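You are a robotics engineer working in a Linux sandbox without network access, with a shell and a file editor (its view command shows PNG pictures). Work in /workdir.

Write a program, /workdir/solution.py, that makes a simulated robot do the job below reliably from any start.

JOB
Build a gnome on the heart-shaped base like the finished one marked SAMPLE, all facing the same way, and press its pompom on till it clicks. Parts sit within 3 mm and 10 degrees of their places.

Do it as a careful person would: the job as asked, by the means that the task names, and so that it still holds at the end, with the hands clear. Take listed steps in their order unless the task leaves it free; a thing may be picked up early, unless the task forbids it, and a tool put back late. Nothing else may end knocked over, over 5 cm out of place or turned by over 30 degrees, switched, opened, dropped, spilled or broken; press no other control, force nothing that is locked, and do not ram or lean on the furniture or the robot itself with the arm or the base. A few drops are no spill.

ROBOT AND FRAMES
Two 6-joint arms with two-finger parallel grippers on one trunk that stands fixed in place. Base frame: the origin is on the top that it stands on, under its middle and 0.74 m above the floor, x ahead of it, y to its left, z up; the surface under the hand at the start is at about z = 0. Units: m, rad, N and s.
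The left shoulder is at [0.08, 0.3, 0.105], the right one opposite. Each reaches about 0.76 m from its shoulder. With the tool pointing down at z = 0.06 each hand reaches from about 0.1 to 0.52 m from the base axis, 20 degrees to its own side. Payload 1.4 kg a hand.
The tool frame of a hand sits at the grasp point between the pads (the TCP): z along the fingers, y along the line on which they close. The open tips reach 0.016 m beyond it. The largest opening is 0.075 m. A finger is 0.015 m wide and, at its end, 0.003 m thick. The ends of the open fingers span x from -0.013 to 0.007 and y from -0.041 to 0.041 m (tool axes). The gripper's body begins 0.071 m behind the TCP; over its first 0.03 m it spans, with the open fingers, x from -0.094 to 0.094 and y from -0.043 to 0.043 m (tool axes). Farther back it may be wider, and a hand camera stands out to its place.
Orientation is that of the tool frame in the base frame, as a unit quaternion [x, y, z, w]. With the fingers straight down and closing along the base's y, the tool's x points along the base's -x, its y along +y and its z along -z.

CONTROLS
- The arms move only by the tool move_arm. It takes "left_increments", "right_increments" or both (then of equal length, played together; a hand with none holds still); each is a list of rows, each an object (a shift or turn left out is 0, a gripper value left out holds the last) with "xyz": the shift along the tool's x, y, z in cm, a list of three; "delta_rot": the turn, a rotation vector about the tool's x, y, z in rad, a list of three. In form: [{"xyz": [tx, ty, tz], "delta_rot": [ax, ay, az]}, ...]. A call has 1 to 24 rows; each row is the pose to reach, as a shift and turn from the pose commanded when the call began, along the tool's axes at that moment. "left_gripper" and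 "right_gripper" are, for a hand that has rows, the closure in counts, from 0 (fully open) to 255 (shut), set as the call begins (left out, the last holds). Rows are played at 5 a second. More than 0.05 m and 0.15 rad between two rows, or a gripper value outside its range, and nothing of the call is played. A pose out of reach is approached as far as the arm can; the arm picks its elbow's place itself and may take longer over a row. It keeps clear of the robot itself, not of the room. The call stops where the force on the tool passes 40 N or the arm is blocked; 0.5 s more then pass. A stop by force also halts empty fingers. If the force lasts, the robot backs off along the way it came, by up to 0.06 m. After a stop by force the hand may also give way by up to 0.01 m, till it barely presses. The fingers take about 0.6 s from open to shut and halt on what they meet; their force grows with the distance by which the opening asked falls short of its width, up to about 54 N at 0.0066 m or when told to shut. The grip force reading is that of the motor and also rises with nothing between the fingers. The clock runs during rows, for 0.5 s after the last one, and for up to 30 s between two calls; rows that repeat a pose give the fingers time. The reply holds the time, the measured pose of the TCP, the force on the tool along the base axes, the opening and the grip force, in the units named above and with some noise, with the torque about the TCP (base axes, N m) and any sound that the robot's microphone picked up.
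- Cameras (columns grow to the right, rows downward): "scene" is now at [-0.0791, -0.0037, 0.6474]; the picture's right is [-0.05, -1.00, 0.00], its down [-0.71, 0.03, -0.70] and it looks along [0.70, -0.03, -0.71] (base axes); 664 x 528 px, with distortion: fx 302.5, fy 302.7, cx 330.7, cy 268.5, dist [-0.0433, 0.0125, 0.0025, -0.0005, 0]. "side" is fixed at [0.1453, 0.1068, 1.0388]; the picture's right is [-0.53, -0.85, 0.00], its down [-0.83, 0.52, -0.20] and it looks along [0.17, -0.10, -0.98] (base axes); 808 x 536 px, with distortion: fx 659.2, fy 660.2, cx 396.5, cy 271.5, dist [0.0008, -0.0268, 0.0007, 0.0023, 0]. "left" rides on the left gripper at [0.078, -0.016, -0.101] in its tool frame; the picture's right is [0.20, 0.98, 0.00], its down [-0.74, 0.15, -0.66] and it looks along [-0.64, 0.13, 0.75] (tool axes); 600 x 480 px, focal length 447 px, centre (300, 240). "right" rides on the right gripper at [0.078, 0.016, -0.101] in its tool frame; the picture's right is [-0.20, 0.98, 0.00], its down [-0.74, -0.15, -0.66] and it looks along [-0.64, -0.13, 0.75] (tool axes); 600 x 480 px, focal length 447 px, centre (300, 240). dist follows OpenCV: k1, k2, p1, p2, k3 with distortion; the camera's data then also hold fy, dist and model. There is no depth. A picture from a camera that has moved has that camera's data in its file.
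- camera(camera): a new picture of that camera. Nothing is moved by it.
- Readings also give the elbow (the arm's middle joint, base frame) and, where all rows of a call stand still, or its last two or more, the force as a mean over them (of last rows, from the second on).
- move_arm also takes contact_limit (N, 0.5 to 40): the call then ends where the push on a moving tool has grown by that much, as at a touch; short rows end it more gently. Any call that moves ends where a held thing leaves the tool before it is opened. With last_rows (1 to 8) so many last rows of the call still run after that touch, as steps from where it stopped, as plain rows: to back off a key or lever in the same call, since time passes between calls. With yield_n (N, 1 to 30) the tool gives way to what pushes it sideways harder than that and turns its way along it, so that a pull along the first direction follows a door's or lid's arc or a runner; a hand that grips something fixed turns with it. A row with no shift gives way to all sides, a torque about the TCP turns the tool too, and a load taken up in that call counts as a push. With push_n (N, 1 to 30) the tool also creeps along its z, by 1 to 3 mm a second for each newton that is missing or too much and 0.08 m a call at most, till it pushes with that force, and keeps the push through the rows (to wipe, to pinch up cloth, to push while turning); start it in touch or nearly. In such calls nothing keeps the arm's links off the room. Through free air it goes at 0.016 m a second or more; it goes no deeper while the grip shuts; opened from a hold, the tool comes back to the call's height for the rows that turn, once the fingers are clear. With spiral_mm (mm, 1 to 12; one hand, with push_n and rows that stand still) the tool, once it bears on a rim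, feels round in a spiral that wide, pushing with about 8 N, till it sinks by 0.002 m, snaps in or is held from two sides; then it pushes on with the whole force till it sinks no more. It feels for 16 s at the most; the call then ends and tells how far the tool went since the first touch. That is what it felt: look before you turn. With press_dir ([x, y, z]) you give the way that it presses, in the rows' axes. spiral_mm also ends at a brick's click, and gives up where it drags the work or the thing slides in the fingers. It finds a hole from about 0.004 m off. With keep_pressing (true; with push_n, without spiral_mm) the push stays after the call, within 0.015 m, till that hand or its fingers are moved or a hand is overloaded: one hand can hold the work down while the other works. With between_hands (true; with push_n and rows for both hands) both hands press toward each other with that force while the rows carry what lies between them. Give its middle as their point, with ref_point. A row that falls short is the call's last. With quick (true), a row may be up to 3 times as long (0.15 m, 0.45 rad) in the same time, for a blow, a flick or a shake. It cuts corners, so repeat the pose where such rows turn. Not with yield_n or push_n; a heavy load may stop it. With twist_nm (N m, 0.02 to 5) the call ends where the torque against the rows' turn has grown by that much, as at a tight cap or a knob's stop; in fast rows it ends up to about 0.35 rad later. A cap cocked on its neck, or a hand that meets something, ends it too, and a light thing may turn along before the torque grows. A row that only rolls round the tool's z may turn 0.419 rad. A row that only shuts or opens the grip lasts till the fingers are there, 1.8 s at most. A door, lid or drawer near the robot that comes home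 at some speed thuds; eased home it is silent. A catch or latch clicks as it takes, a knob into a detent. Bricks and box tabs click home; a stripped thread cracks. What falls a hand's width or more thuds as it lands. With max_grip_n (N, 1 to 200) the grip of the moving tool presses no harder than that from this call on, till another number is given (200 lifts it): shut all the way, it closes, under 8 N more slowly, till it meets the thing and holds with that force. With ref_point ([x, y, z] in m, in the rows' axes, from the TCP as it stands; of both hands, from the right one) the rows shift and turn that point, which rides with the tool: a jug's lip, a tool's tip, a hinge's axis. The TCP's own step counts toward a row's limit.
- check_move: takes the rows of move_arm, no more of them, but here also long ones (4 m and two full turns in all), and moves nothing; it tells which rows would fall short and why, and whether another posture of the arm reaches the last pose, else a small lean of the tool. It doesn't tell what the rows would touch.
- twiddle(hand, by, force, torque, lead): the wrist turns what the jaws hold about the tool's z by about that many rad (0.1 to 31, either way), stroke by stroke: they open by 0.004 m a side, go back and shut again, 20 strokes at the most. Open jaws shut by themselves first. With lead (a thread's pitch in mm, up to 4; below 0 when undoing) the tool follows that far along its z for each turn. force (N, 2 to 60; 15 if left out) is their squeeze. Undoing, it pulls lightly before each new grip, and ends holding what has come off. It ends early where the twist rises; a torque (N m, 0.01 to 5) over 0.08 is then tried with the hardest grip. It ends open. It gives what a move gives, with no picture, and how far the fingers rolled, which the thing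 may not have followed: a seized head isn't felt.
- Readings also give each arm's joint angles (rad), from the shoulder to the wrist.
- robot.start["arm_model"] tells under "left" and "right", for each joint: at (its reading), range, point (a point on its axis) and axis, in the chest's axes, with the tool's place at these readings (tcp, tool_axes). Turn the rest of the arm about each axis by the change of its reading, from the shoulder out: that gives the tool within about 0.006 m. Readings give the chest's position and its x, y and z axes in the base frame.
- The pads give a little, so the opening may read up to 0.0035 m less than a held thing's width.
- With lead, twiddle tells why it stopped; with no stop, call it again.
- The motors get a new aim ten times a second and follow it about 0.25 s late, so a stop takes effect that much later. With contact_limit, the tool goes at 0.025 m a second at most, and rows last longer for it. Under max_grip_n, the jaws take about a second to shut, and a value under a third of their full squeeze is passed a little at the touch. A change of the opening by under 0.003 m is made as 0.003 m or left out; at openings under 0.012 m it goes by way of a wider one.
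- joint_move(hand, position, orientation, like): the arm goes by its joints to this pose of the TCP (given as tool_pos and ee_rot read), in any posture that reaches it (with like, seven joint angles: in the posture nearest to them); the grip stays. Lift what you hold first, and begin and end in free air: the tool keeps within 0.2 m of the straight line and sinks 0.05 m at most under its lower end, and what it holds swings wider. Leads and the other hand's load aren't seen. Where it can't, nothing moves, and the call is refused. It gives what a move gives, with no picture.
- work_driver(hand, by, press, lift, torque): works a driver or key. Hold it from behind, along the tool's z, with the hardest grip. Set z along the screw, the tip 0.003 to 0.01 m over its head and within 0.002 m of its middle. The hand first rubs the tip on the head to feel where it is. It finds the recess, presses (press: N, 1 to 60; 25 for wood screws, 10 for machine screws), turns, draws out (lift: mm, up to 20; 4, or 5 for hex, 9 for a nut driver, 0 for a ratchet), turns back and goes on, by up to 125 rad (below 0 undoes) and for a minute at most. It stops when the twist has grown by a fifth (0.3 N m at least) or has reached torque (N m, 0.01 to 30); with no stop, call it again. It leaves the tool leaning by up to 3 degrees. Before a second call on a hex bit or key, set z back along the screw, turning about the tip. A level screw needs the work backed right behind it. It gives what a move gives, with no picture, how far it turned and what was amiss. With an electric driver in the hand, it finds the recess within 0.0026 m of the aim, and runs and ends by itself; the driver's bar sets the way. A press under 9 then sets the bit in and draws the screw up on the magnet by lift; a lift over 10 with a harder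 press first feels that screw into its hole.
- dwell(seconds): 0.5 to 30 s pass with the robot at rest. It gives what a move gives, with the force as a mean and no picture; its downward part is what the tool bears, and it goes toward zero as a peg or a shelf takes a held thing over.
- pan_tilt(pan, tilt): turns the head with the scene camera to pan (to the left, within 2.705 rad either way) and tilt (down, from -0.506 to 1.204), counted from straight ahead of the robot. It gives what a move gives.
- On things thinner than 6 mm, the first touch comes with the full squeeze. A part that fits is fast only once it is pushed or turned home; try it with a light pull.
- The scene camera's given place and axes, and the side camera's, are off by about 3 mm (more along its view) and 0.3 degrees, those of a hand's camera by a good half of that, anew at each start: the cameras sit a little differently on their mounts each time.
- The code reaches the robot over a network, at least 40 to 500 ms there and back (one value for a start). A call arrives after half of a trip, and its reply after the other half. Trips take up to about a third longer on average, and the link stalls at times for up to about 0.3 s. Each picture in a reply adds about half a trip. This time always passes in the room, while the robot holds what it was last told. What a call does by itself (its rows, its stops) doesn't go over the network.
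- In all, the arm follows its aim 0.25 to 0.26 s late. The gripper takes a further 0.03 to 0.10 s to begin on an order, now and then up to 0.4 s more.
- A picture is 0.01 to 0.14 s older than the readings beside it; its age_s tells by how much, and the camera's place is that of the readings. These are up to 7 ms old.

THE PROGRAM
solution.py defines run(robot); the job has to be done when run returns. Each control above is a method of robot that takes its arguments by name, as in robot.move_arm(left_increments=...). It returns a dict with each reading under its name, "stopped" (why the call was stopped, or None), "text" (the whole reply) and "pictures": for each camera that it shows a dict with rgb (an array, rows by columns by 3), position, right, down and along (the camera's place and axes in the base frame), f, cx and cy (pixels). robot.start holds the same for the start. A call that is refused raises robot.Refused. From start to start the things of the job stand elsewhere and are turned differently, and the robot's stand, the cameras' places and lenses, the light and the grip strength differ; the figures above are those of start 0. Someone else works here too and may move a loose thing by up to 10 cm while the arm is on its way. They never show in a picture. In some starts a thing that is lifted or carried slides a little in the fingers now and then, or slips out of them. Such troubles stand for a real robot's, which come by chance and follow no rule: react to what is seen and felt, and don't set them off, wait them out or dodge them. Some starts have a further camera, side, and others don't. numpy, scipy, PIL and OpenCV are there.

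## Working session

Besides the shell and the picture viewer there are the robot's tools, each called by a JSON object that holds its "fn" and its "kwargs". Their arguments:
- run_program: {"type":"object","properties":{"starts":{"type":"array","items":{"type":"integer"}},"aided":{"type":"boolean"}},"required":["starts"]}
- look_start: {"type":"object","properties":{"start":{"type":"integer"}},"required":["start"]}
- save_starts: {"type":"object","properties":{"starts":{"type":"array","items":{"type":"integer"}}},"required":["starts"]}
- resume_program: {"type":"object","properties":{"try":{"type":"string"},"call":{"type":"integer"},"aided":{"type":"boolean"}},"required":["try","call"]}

Start 0 reads:
clock: 0.0
left_tool_pos: [0.3919, 0.2951, 0.1145]
left_ee_rot: [-0.001, 1.0, -0.004, -0.018]
left_wrist_force: [0.7, -0.2, 0.2]
left_ft_torque: [0.01, 0.03, 0.0]
left_gripper_width: 0.0751
left_grasp_force: 0.0
left_joint angles: [0.009, 0.44, 0.0, 1.335, 1.403, 1.562, 0.012]
left_elbow: [0.1929, 0.2991, 0.344]
right_tool_pos: [0.3965, -0.2956, 0.12]
right_ee_rot: [0.0, 1.0, 0.004, -0.017]
right_wrist_force: [0.2, 0.9, -0.4]
right_ft_torque: [-0.03, 0.0, 0.01]
right_gripper_width: 0.0751
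right_grasp_force: 0.0
right_joint angles: [0.009, 0.459, 0.0, 1.286, 1.431, 1.564, 0.009]
right_elbow: [0.197, -0.299, 0.3419]
chest position: [0.0, -0.0001, 0.105]
chest axes: [[1.0, 0.0, 0.0], [0.0, 1.0, 0.0], [0.0, 0.0, 1.0]]
head pan, tilt: [-0.045, 0.794]
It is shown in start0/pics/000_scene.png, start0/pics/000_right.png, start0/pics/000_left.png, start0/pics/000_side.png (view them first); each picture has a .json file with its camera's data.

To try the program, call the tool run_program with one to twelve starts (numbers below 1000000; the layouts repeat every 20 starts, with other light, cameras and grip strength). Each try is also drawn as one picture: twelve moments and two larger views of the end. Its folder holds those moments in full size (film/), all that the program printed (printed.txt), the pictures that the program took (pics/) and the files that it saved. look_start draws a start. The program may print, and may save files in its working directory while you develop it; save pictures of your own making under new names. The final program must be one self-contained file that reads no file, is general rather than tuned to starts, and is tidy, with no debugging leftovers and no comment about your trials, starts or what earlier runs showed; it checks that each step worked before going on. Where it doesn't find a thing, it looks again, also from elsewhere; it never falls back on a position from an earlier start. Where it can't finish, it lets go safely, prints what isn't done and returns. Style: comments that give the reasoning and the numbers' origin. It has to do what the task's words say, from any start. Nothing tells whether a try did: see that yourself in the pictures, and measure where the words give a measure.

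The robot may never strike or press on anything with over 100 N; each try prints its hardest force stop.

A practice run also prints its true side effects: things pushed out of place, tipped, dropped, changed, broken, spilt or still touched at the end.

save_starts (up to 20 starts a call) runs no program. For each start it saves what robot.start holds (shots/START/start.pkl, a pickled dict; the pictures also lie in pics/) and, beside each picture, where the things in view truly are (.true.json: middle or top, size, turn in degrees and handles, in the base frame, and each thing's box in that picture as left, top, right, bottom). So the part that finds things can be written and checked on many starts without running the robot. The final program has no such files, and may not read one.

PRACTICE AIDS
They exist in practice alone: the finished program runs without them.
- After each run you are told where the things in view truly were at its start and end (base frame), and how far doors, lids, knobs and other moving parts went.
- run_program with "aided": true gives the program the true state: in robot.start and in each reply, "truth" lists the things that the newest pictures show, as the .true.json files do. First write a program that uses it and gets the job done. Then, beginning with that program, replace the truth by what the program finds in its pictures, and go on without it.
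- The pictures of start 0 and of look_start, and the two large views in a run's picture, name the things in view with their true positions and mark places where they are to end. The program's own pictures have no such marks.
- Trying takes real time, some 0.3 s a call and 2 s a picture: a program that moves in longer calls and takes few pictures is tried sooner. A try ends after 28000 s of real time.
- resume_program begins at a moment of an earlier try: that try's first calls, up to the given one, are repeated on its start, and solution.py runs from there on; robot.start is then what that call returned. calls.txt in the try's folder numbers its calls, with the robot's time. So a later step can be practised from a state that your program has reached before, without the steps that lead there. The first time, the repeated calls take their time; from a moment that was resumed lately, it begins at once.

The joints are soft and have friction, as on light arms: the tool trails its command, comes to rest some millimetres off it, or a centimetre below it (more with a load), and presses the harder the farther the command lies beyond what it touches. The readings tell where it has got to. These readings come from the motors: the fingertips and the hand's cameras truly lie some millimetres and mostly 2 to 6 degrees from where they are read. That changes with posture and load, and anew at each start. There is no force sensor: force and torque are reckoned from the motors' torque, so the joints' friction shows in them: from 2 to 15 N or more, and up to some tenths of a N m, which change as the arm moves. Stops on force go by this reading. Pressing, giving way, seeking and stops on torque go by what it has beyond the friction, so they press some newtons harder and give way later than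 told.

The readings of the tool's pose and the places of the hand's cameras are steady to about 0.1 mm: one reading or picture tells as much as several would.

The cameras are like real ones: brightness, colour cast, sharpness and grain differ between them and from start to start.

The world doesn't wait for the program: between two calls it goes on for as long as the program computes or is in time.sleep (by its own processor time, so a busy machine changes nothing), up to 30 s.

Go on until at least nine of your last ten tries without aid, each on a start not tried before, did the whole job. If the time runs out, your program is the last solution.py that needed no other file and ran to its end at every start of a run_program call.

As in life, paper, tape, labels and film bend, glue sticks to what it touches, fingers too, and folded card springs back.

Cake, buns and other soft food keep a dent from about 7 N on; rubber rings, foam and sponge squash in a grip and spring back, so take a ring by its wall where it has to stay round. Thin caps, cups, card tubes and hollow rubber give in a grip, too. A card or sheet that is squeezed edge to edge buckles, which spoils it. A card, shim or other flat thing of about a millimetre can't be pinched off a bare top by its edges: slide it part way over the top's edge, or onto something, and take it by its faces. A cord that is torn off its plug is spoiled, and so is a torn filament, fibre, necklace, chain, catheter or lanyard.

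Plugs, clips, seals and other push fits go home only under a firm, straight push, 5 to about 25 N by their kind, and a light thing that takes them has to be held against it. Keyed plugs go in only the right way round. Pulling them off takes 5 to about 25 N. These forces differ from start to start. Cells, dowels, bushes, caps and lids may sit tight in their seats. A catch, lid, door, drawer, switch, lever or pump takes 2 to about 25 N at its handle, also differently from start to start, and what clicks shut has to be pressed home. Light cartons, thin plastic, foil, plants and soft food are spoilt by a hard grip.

```bash
cd /workdir; ls -laR . | head -50; cat start0/pics/*.json; nproc; free -g; python3 -c "import cv2, scipy, numpy; print(cv2.__version__, scipy.__version__, numpy.__version__)"
```

```text
.:
total 16
drwxr-xr-x  4 agent agent 4096 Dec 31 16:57 .
drwxr-xr-x 22 root  root  4096 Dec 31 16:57 ..
drwxr-xr-x  2 agent agent 4096 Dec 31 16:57 pics
drwxr-xr-x  3 agent agent 4096 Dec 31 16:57 start0

./pics:
total 8
drwxr-xr-x 2 agent agent 4096 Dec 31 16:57 .
drwxr-xr-x 4 agent agent 4096 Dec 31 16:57 ..

./start0:
total 12
drwxr-xr-x 3 agent agent 4096 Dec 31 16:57 .
drwxr-xr-x 4 agent agent 4096 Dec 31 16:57 ..
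drwxr-xr-x 2 agent agent 4096 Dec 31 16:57 pics

./start0/pics:
total 1588
drwxr-xr-x 2 agent agent   4096 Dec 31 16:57 .
drwxr-xr-x 3 agent agent   4096 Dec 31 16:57 ..
-rw-r--r-- 1 agent agent    198 Jan  1  1970 000_left.json
-rw-r--r-- 1 agent agent 312922 Jan  1  1970 000_left.png
-rw-r--r-- 1 agent agent    200 Jan  1  1970 000_right.json
-rw-r--r-- 1 agent agent 367413 Jan  1  1970 000_right.png
-rw-r--r-- 1 agent agent    278 Jan  1  1970 000_scene.json
-rw-r--r-- 1 agent agent 374952 Jan  1  1970 000_scene.png
-rw-r--r-- 1 agent agent    277 Jan  1  1970 000_side.json
-rw-r--r-- 1 agent agent 537452 Jan  1  1970 000_side.png
{"position": [0.3185, 0.2795, 0.2182], "right": [-0.2053, 0.9786, -0.002], "down": [0.7606, 0.1609, 0.6289], "along": [0.6158, 0.1277, -0.7775], "f": 447.1, "cx": 300.0, "cy": 240.0, "age_s": 0.027}{"position": [0.3226, -0.2808, 0.2236], "right": [0.2041, 0.9789, -0.0015], "down": [0.7592, -0.1573, 0.6315], "along": [0.618, -0.1299, -0.7753], "f": 447.1, "cx": 300.0, "cy": 240.0, "age_s": 0.017}{"position": [-0.0791, -0.0037, 0.6474], "right": [-0.046, -0.9989, 0.0], "down": [-0.7122, 0.0328, -0.7012], "along": [0.7004, -0.0322, -0.713], "f": 302.5, "cx": 330.7, "cy": 268.5, "fy": 302.7, "dist": [-0.0433, 0.0125, 0.0025, -0.0005, 0], "model": "radial", "age_s": 0.026}{"position": [0.1453, 0.1068, 1.0388], "right": [-0.5255, -0.8508, 0.0], "down": [-0.8343, 0.5153, -0.1959], "along": [0.1667, -0.1029, -0.9806], "f": 659.2, "cx": 396.5, "cy": 271.5, "fy": 660.2, "dist": [0.0008, -0.0268, 0.0007, 0.0023, 0], "model": "radial", "age_s": 0.044}2
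               total        used        free      shared  buff/cache   available
Mem:               3           0           3           0           0           3
Swap:              0           0           0
4.12.0 1.16.1 2.3.5
```

View /workdir/start0/pics/000_scene.png

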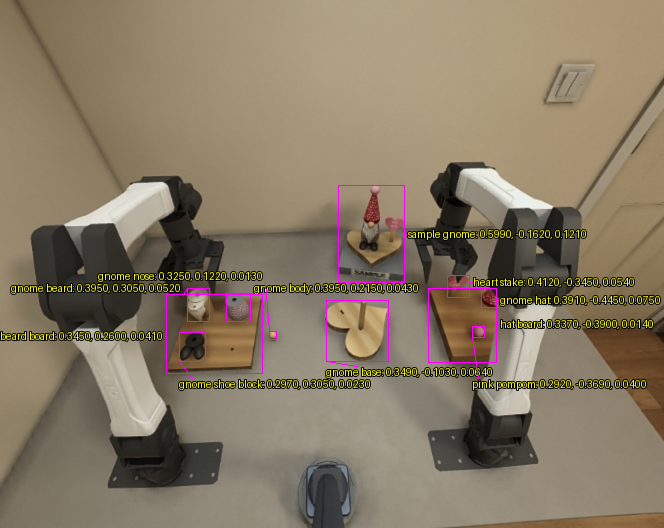

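View /workdir/start0/pics/000_right.png

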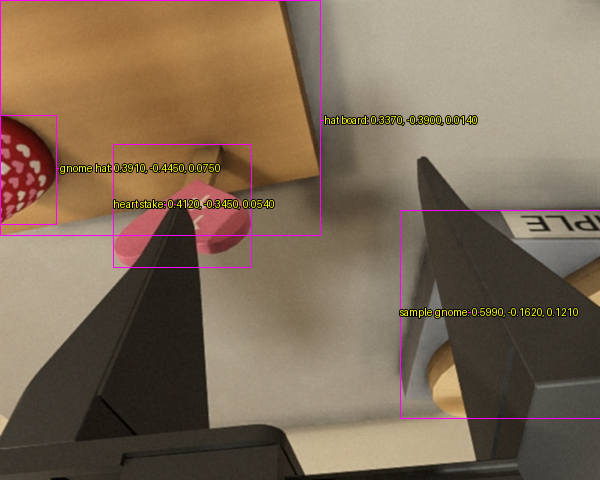

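View /workdir/start0/pics/000_left.png

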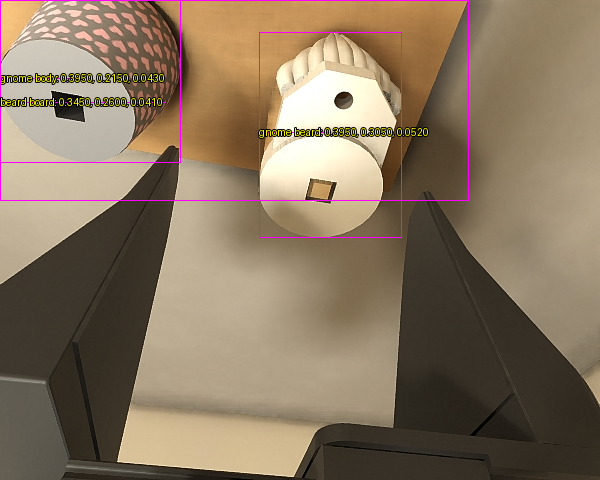

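View /workdir/start0/pics/000_side.png

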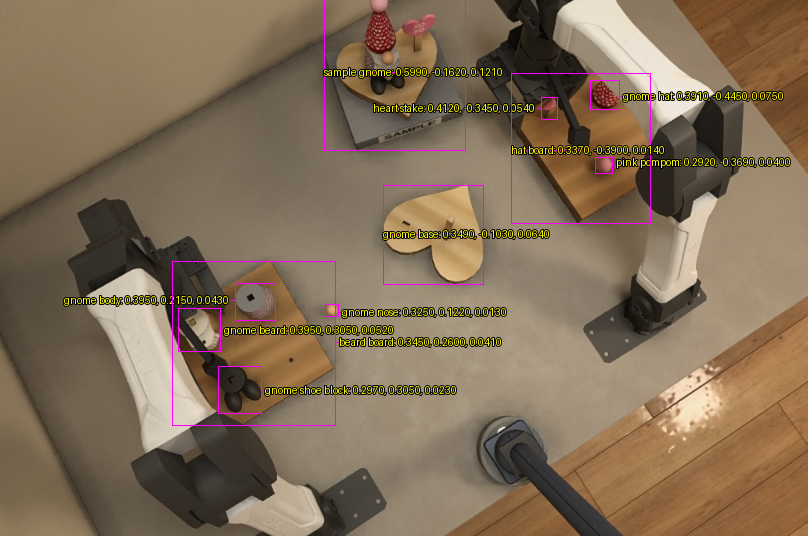

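{"fn": "save_starts", "kwargs": {"starts": [0,1,2,3,4,5,6,7,8,9,10,11,12,13,14,15,16,17,18,19]}}

```text
shots/0: start.pkl, pics/000_scene.true.json, pics/000_right.true.json, pics/000_left.true.json, pics/000_side.true.json
shots/1: start.pkl, pics/000_scene.true.json, pics/000_right.true.json, pics/000_left.true.json, pics/000_side.true.json
shots/2: start.pkl, pics/000_scene.true.json, pics/000_right.true.json, pics/000_left.true.json, pics/000_side.true.json
shots/3: start.pkl, pics/000_scene.true.json, pics/000_right.true.json, pics/000_left.true.json, pics/000_side.true.json
shots/4: start.pkl, pics/000_scene.true.json, pics/000_right.true.json, pics/000_left.true.json, pics/000_side.true.json
shots/5: start.pkl, pics/000_scene.true.json, pics/000_right.true.json, pics/000_left.true.json, pics/000_side.true.json
shots/6: start.pkl, pics/000_scene.true.json, pics/000_right.true.json, pics/000_left.true.json, pics/000_side.true.json
shots/7: start.pkl, pics/000_scene.true.json, pics/000_right.true.json, pics/000_left.true.json, pics/000_side.true.json
shots/8: start.pkl, pics/000_scene.true.json, pics/000_right.true.json, pics/000_left.true.json, pics/000_side.true.json
shots/9: start.pkl, pics/000_scene.true.json, pics/000_right.true.json, pics/000_left.true.json, pics/000_side.true.json
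shots/10: start.pkl, pics/000_scene.true.json, pics/000_right.true.json, pics/000_left.true.json, pics/000_side.true.json
shots/11: start.pkl, pics/000_scene.true.json, pics/000_right.true.json, pics/000_left.true.json, pics/000_side.true.json
shots/12: start.pkl, pics/000_scene.true.json, pics/000_right.true.json, pics/000_left.true.json, pics/000_side.true.json
shots/13: start.pkl, pics/000_scene.true.json, pics/000_right.true.json, pics/000_left.true.json, pics/000_side.true.json
shots/14: start.pkl, pics/000_scene.true.json, pics/000_right.true.json, pics/000_left.true.json, pics/000_side.true.json
shots/15: start.pkl, pics/000_scene.true.json, pics/000_right.true.json, pics/000_left.true.json, pics/000_side.true.json
shots/16: start.pkl, pics/000_scene.true.json, pics/000_right.true.json, pics/000_left.true.json, pics/000_side.true.json
shots/17: start.pkl, pics/000_scene.true.json, pics/000_right.true.json, pics/000_left.true.json, pics/000_side.true.json
shots/18: start.pkl, pics/000_scene.true.json, pics/000_right.true.json, pics/000_left.true.json, pics/000_side.true.json
shots/19: start.pkl, pics/000_scene.true.json, pics/000_right.true.json, pics/000_left.true.json, pics/000_side.true.json
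```

```bash
cd /workdir; ls shots/0 shots/0/pics; cat shots/0/pics/000_scene.true.json; echo; cat shots/0/pics/000_left.true.json; python3 -c "
import pickle
s=pickle.load(open('shots/0/start.pkl','rb'))
for k,v in s.items():
    if k=='pictures':
        for c,p in v.items(): print(c,{a:(b if a!='rgb' else b.shape) for a,b in p.items()})
    else: print(k,repr(v))
"
```

```text
shots/0:
pics
start.pkl

shots/0/pics:
000_left.json
000_left.png
000_left.true.json
000_right.json
000_right.png
000_right.true.json
000_scene.json
000_scene.png
000_scene.true.json
000_side.json
000_side.png
000_side.true.json
{"time_s": 0.0, "things": [{"name": "gnome base", "centre": [0.349, -0.103, 0.064], "size": [0.17, 0.154, 0.128], "yaw": 28.0, "tilt": 0, "foot_top_z": [0.0, 0.128], "box": [326, 300, 388, 361]}, {"name": "gnome shoe block", "centre": [0.297, 0.305, 0.023], "size": [0.056, 0.067, 0.016], "yaw": -90.0, "tilt": 0, "foot_top_z": [0.015, 0.031], "box": [179, 332, 205, 361]}, {"name": "gnome body", "centre": [0.395, 0.215, 0.043], "size": [0.055, 0.055, 0.055], "yaw": -90.0, "tilt": 0, "foot_top_z": [0.015, 0.07], "box": [226, 293, 250, 321]}, {"name": "gnome beard", "centre": [0.395, 0.305, 0.052], "size": [0.045, 0.065, 0.059], "yaw": -90.0, "tilt": 0, "foot_top_z": [0.022, 0.081], "box": [187, 288, 209, 321]}, {"name": "gnome nose", "centre": [0.325, 0.122, 0.013], "size": [0.019, 0.019, 0.025], "yaw": 130.0, "tilt": 0, "foot_top_z": [0.0, 0.025], "box": [269, 331, 276, 339]}, {"name": "gnome hat", "centre": [0.391, -0.445, 0.075], "size": [0.047, 0.047, 0.094], "yaw": -91.0, "tilt": 0, "foot_top_z": [0.028, 0.122], "box": [481, 288, 496, 307]}, {"name": "heart stake", "centre": [0.412, -0.345, 0.054], "size": [0.054, 0.005, 0.102], "yaw": -91.0, "tilt": 0, "foot_top_z":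 [0.003, 0.105], "box": [447, 275, 469, 297]}, {"name": "pink pompom", "centre": [0.292, -0.369, 0.04], "size": [0.025, 0.025, 0.024], "yaw": -91.0, "tilt": 0, "foot_top_z": [0.028, 0.052], "box": [472, 326, 484, 337]}, {"name": "beard board", "centre": [0.345, 0.26, 0.041], "size": [0.19, 0.2, 0.081], "yaw": -90.0, "tilt": 0, "foot_top_z": [0.0, 0.081], "box": [166, 294, 262, 373]}, {"name": "hat board", "centre": [0.337, -0.39, 0.014], "size": [0.19, 0.2, 0.028], "yaw": -91.0, "tilt": 0, "foot_top_z": [0.0, 0.028], "box": [428, 288, 496, 362]}, {"name": "sample gnome", "centre": [0.599, -0.162, 0.121], "size": [0.19, 0.17, 0.242], "yaw": -103.0, "tilt": 0, "foot_top_z": [0.0, 0.242], "box": [338, 185, 404, 282]}]}
{"time_s": 0.0, "things": [{"name": "gnome base", "centre": [0.349, -0.103, 0.064], "size": [0.17, 0.154, 0.128], "yaw": 28.0, "tilt": 0, "foot_top_z": [0.0, 0.128]}, {"name": "gnome shoe block", "centre": [0.297, 0.305, 0.023], "size": [0.056, 0.067, 0.016], "yaw": -90.0, "tilt": 0, "foot_top_z": [0.015, 0.031]}, {"name": "gnome body", "centre": [0.395, 0.215, 0.043], "size": [0.055, 0.055, 0.055], "yaw": -90.0, "tilt": 0, "foot_top_z": [0.015, 0.07], "box": [0, 0, 180, 162]}, {"name": "gnome beard", "centre": [0.395, 0.305, 0.052], "size": [0.045, 0.065, 0.059], "yaw": -90.0, "tilt": 0, "foot_top_z": [0.022, 0.081], "box": [259, 32, 401, 237]}, {"name": "gnome nose", "centre": [0.325, 0.122, 0.013], "size": [0.019, 0.019, 0.025], "yaw": 130.0, "tilt": 0, "foot_top_z": [0.0, 0.025]}, {"name": "gnome hat", "centre": [0.391, -0.445, 0.075], "size": [0.047, 0.047, 0.094], "yaw": -91.0, "tilt": 0, "foot_top_z": [0.028, 0.122]}, {"name": "heart stake", "centre": [0.412, -0.345, 0.054], "size": [0.054, 0.005, 0.102], "yaw": -91.0, "tilt": 0, "foot_top_z": [0.003,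 0.105]}, {"name": "pink pompom", "centre": [0.292, -0.369, 0.04], "size": [0.025, 0.025, 0.024], "yaw": -91.0, "tilt": 0, "foot_top_z": [0.028, 0.052]}, {"name": "beard board", "centre": [0.345, 0.26, 0.041], "size": [0.19, 0.2, 0.081], "yaw": -90.0, "tilt": 0, "foot_top_z": [0.0, 0.081], "box": [0, 0, 468, 200]}, {"name": "hat board", "centre": [0.337, -0.39, 0.014], "size": [0.19, 0.2, 0.028], "yaw": -91.0, "tilt": 0, "foot_top_z": [0.0, 0.028]}, {"name": "sample gnome", "centre": [0.599, -0.162, 0.121], "size": [0.19, 0.17, 0.242], "yaw": -103.0, "tilt": 0, "foot_top_z": [0.0, 0.242]}]}stopped None
text 'clock: 0.0\nleft_tool_pos: [0.3919, 0.2951, 0.1145]\nleft_ee_rot: [-0.001, 1.0, -0.004, -0.018]\nleft_wrist_force: [0.7, -0.2, 0.2]\nleft_ft_torque: [0.01, 0.03, 0.0]\nleft_gripper_width: 0.0751\nleft_grasp_force: 0.0\nleft_joint angles: [0.009, 0.44, 0.0, 1.335, 1.403, 1.562, 0.012]\nleft_elbow: [0.1929, 0.2991, 0.344]\nright_tool_pos: [0.3965, -0.2956, 0.12]\nright_ee_rot: [0.0, 1.0, 0.004, -0.017]\nright_wrist_force: [0.2, 0.9, -0.4]\nright_ft_torque: [-0.03, 0.0, 0.01]\nright_gripper_width: 0.0751\nright_grasp_force: 0.0\nright_joint angles: [0.009, 0.459, 0.0, 1.286, 1.431, 1.564, 0.009]\nright_elbow: [0.197, -0.299, 0.3419]\nchest position: [0.0, -0.0001, 0.105]\nchest axes: [[1.0, 0.0, 0.0], [0.0, 1.0, 0.0], [0.0, 0.0, 1.0]]\nhead pan, tilt: [-0.045, 0.794]'
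clock 0.0
left_tool_pos [0.3919, 0.2951, 0.1145]
left_ee_rot [-0.001, 1.0, -0.004, -0.018]
left_wrist_force [0.7, -0.2, 0.2]
left_ft_torque [0.01, 0.03, 0.0]
left_gripper_width 0.0751
left_grasp_force 0.0
left_joint angles [0.009, 0.44, 0.0, 1.335, 1.403, 1.562, 0.012]
left_elbow [0.1929, 0.2991, 0.344]
right_tool_pos [0.3965, -0.2956, 0.12]
right_ee_rot [0.0, 1.0, 0.004, -0.017]
right_wrist_force [0.2, 0.9, -0.4]
right_ft_torque [-0.03, 0.0, 0.01]
right_gripper_width 0.0751
right_grasp_force 0.0
right_joint angles [0.009, 0.459, 0.0, 1.286, 1.431, 1.564, 0.009]
right_elbow [0.197, -0.299, 0.3419]
chest position [0.0, -0.0001, 0.105]
chest axes [[1.0, 0.0, 0.0], [0.0, 1.0, 0.0], [0.0, 0.0, 1.0]]
head pan, tilt [-0.045, 0.794]
scene {'position': array([-0.0791, -0.0037,  0.6474]), 'right': array([-0.046 , -0.9989,  0.    ]), 'down': array([-0.7122,  0.0328, -0.7012]), 'along': array([ 0.7004, -0.0322, -0.713 ]), 'f': 302.5, 'cx': 330.7, 'cy': 268.5, 'fy': 302.7, 'dist': array([-0.0433,  0.0125,  0.0025, -0.0005,  0.    ]), 'model': 'radial', 'age_s': 0.026, 'rgb': (528, 664, 3)}
right {'position': array([ 0.3226, -0.2808,  0.2236]), 'right': array([ 0.2041,  0.9789, -0.0015]), 'down': array([ 0.7592, -0.1573,  0.6315]), 'along': array([ 0.618 , -0.1299, -0.7753]), 'f': 447.1, 'cx': 300.0, 'cy': 240.0, 'age_s': 0.017, 'rgb': (480, 600, 3)}
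left {'position': array([0.3185, 0.2795, 0.2182]), 'right': array([-0.2053,  0.9786, -0.002 ]), 'down': array([0.7606, 0.1609, 0.6289]), 'along': array([ 0.6158,  0.1277, -0.7775]), 'f': 447.1, 'cx': 300.0, 'cy': 240.0, 'age_s': 0.027, 'rgb': (480, 600, 3)}
side {'position': array([0.1453, 0.1068, 1.0388]), 'right': array([-0.5255, -0.8508,  0.    ]), 'down': array([-0.8343,  0.5153, -0.1959]), 'along': array([ 0.1667, -0.1029, -0.9806]), 'f': 659.2, 'cx': 396.5, 'cy': 271.5, 'fy': 660.2, 'dist': array([ 0.0008, -0.0268,  0.0007,  0.0023,  0.    ]), 'model': 'radial', 'age_s': 0.044, 'rgb': (536, 808, 3)}
arm_model {'left': {'at': [0.0089, 0.44017, 0.0, 1.33448, 1.40359, 1.56242, 0.01152], 'range': [[-2.58309, 3.01942], [-1.53589, 2.05949], [0.0, 0.0], [0.03491, 3.05433], [-1.53589, 1.53589], [0.03491, 3.10669], [-2.05949, 2.05949]], 'point': [[0.06, 0.3, -0.0409], [0.08, 0.2998, 0.0], [0.08, 0.2998, 0.0], [0.1925, 0.2988, 0.2389], [0.4446, 0.2965, 0.248], [0.4813, 0.2962, 0.1726], [0.4406, 0.2963, 0.1388]], 'axis': [[0.0, 0.0, -1.0], [0.009, 1.0, 0.0], [0.0, 0.0, 0.0], [0.009, 1.0, 0.0], [0.009, 1.0, 0.0], [0.9993, -0.009, -0.0367], [0.0367, 0.008, 0.9993]], 'slides': [False, False, False, False, False, False, False], 'tcp': [0.3918, 0.2951, 0.0095], 'tool_axes': [[-0.9993, -0.0026, 0.0368], [-0.0028, 1.0, -0.0079], [-0.0367, -0.008, -0.9993]]}, 'right': {'at': [0.0082, 0.45902, 0.0, 1.28561, 1.43082, 1.56399, 0.0089], 'range': [[-2.58309, 3.01942], [-1.53589, 2.05949], [0.0, 0.0], [0.03491, 3.05433], [-1.53589, 1.53589], [0.03491, 3.10669], [-2.05949, 2.05949]], 'point': [[0.06, -0.3, -0.0409], [0.08, -0.2998, 0.0], [0.08, -0.2998, 0.0], [0.197, -0.2989, 0.2367], [0.4487, -0.2968, 0.2534], [0.4856, -0.2965, 0.1781], [0.4449, -0.2966, 0.1442]], 'axis': [[0.0, 0.0, 1.0],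 [-0.0081, 1.0, 0.0], [0.0, 0.0, 0.0], [-0.0081, 1.0, 0.0], [-0.0081, 1.0, 0.0], [-0.9994, -0.0081, 0.034], [-0.034, 0.0065, -0.9994]], 'slides': [False, False, False, False, False, False, False], 'tcp': [0.3965, -0.2957, 0.0148], 'tool_axes': [[-0.9994, 0.0008, 0.034], [0.001, 1.0, 0.0065], [-0.034, 0.0065, -0.9994]]}}
```

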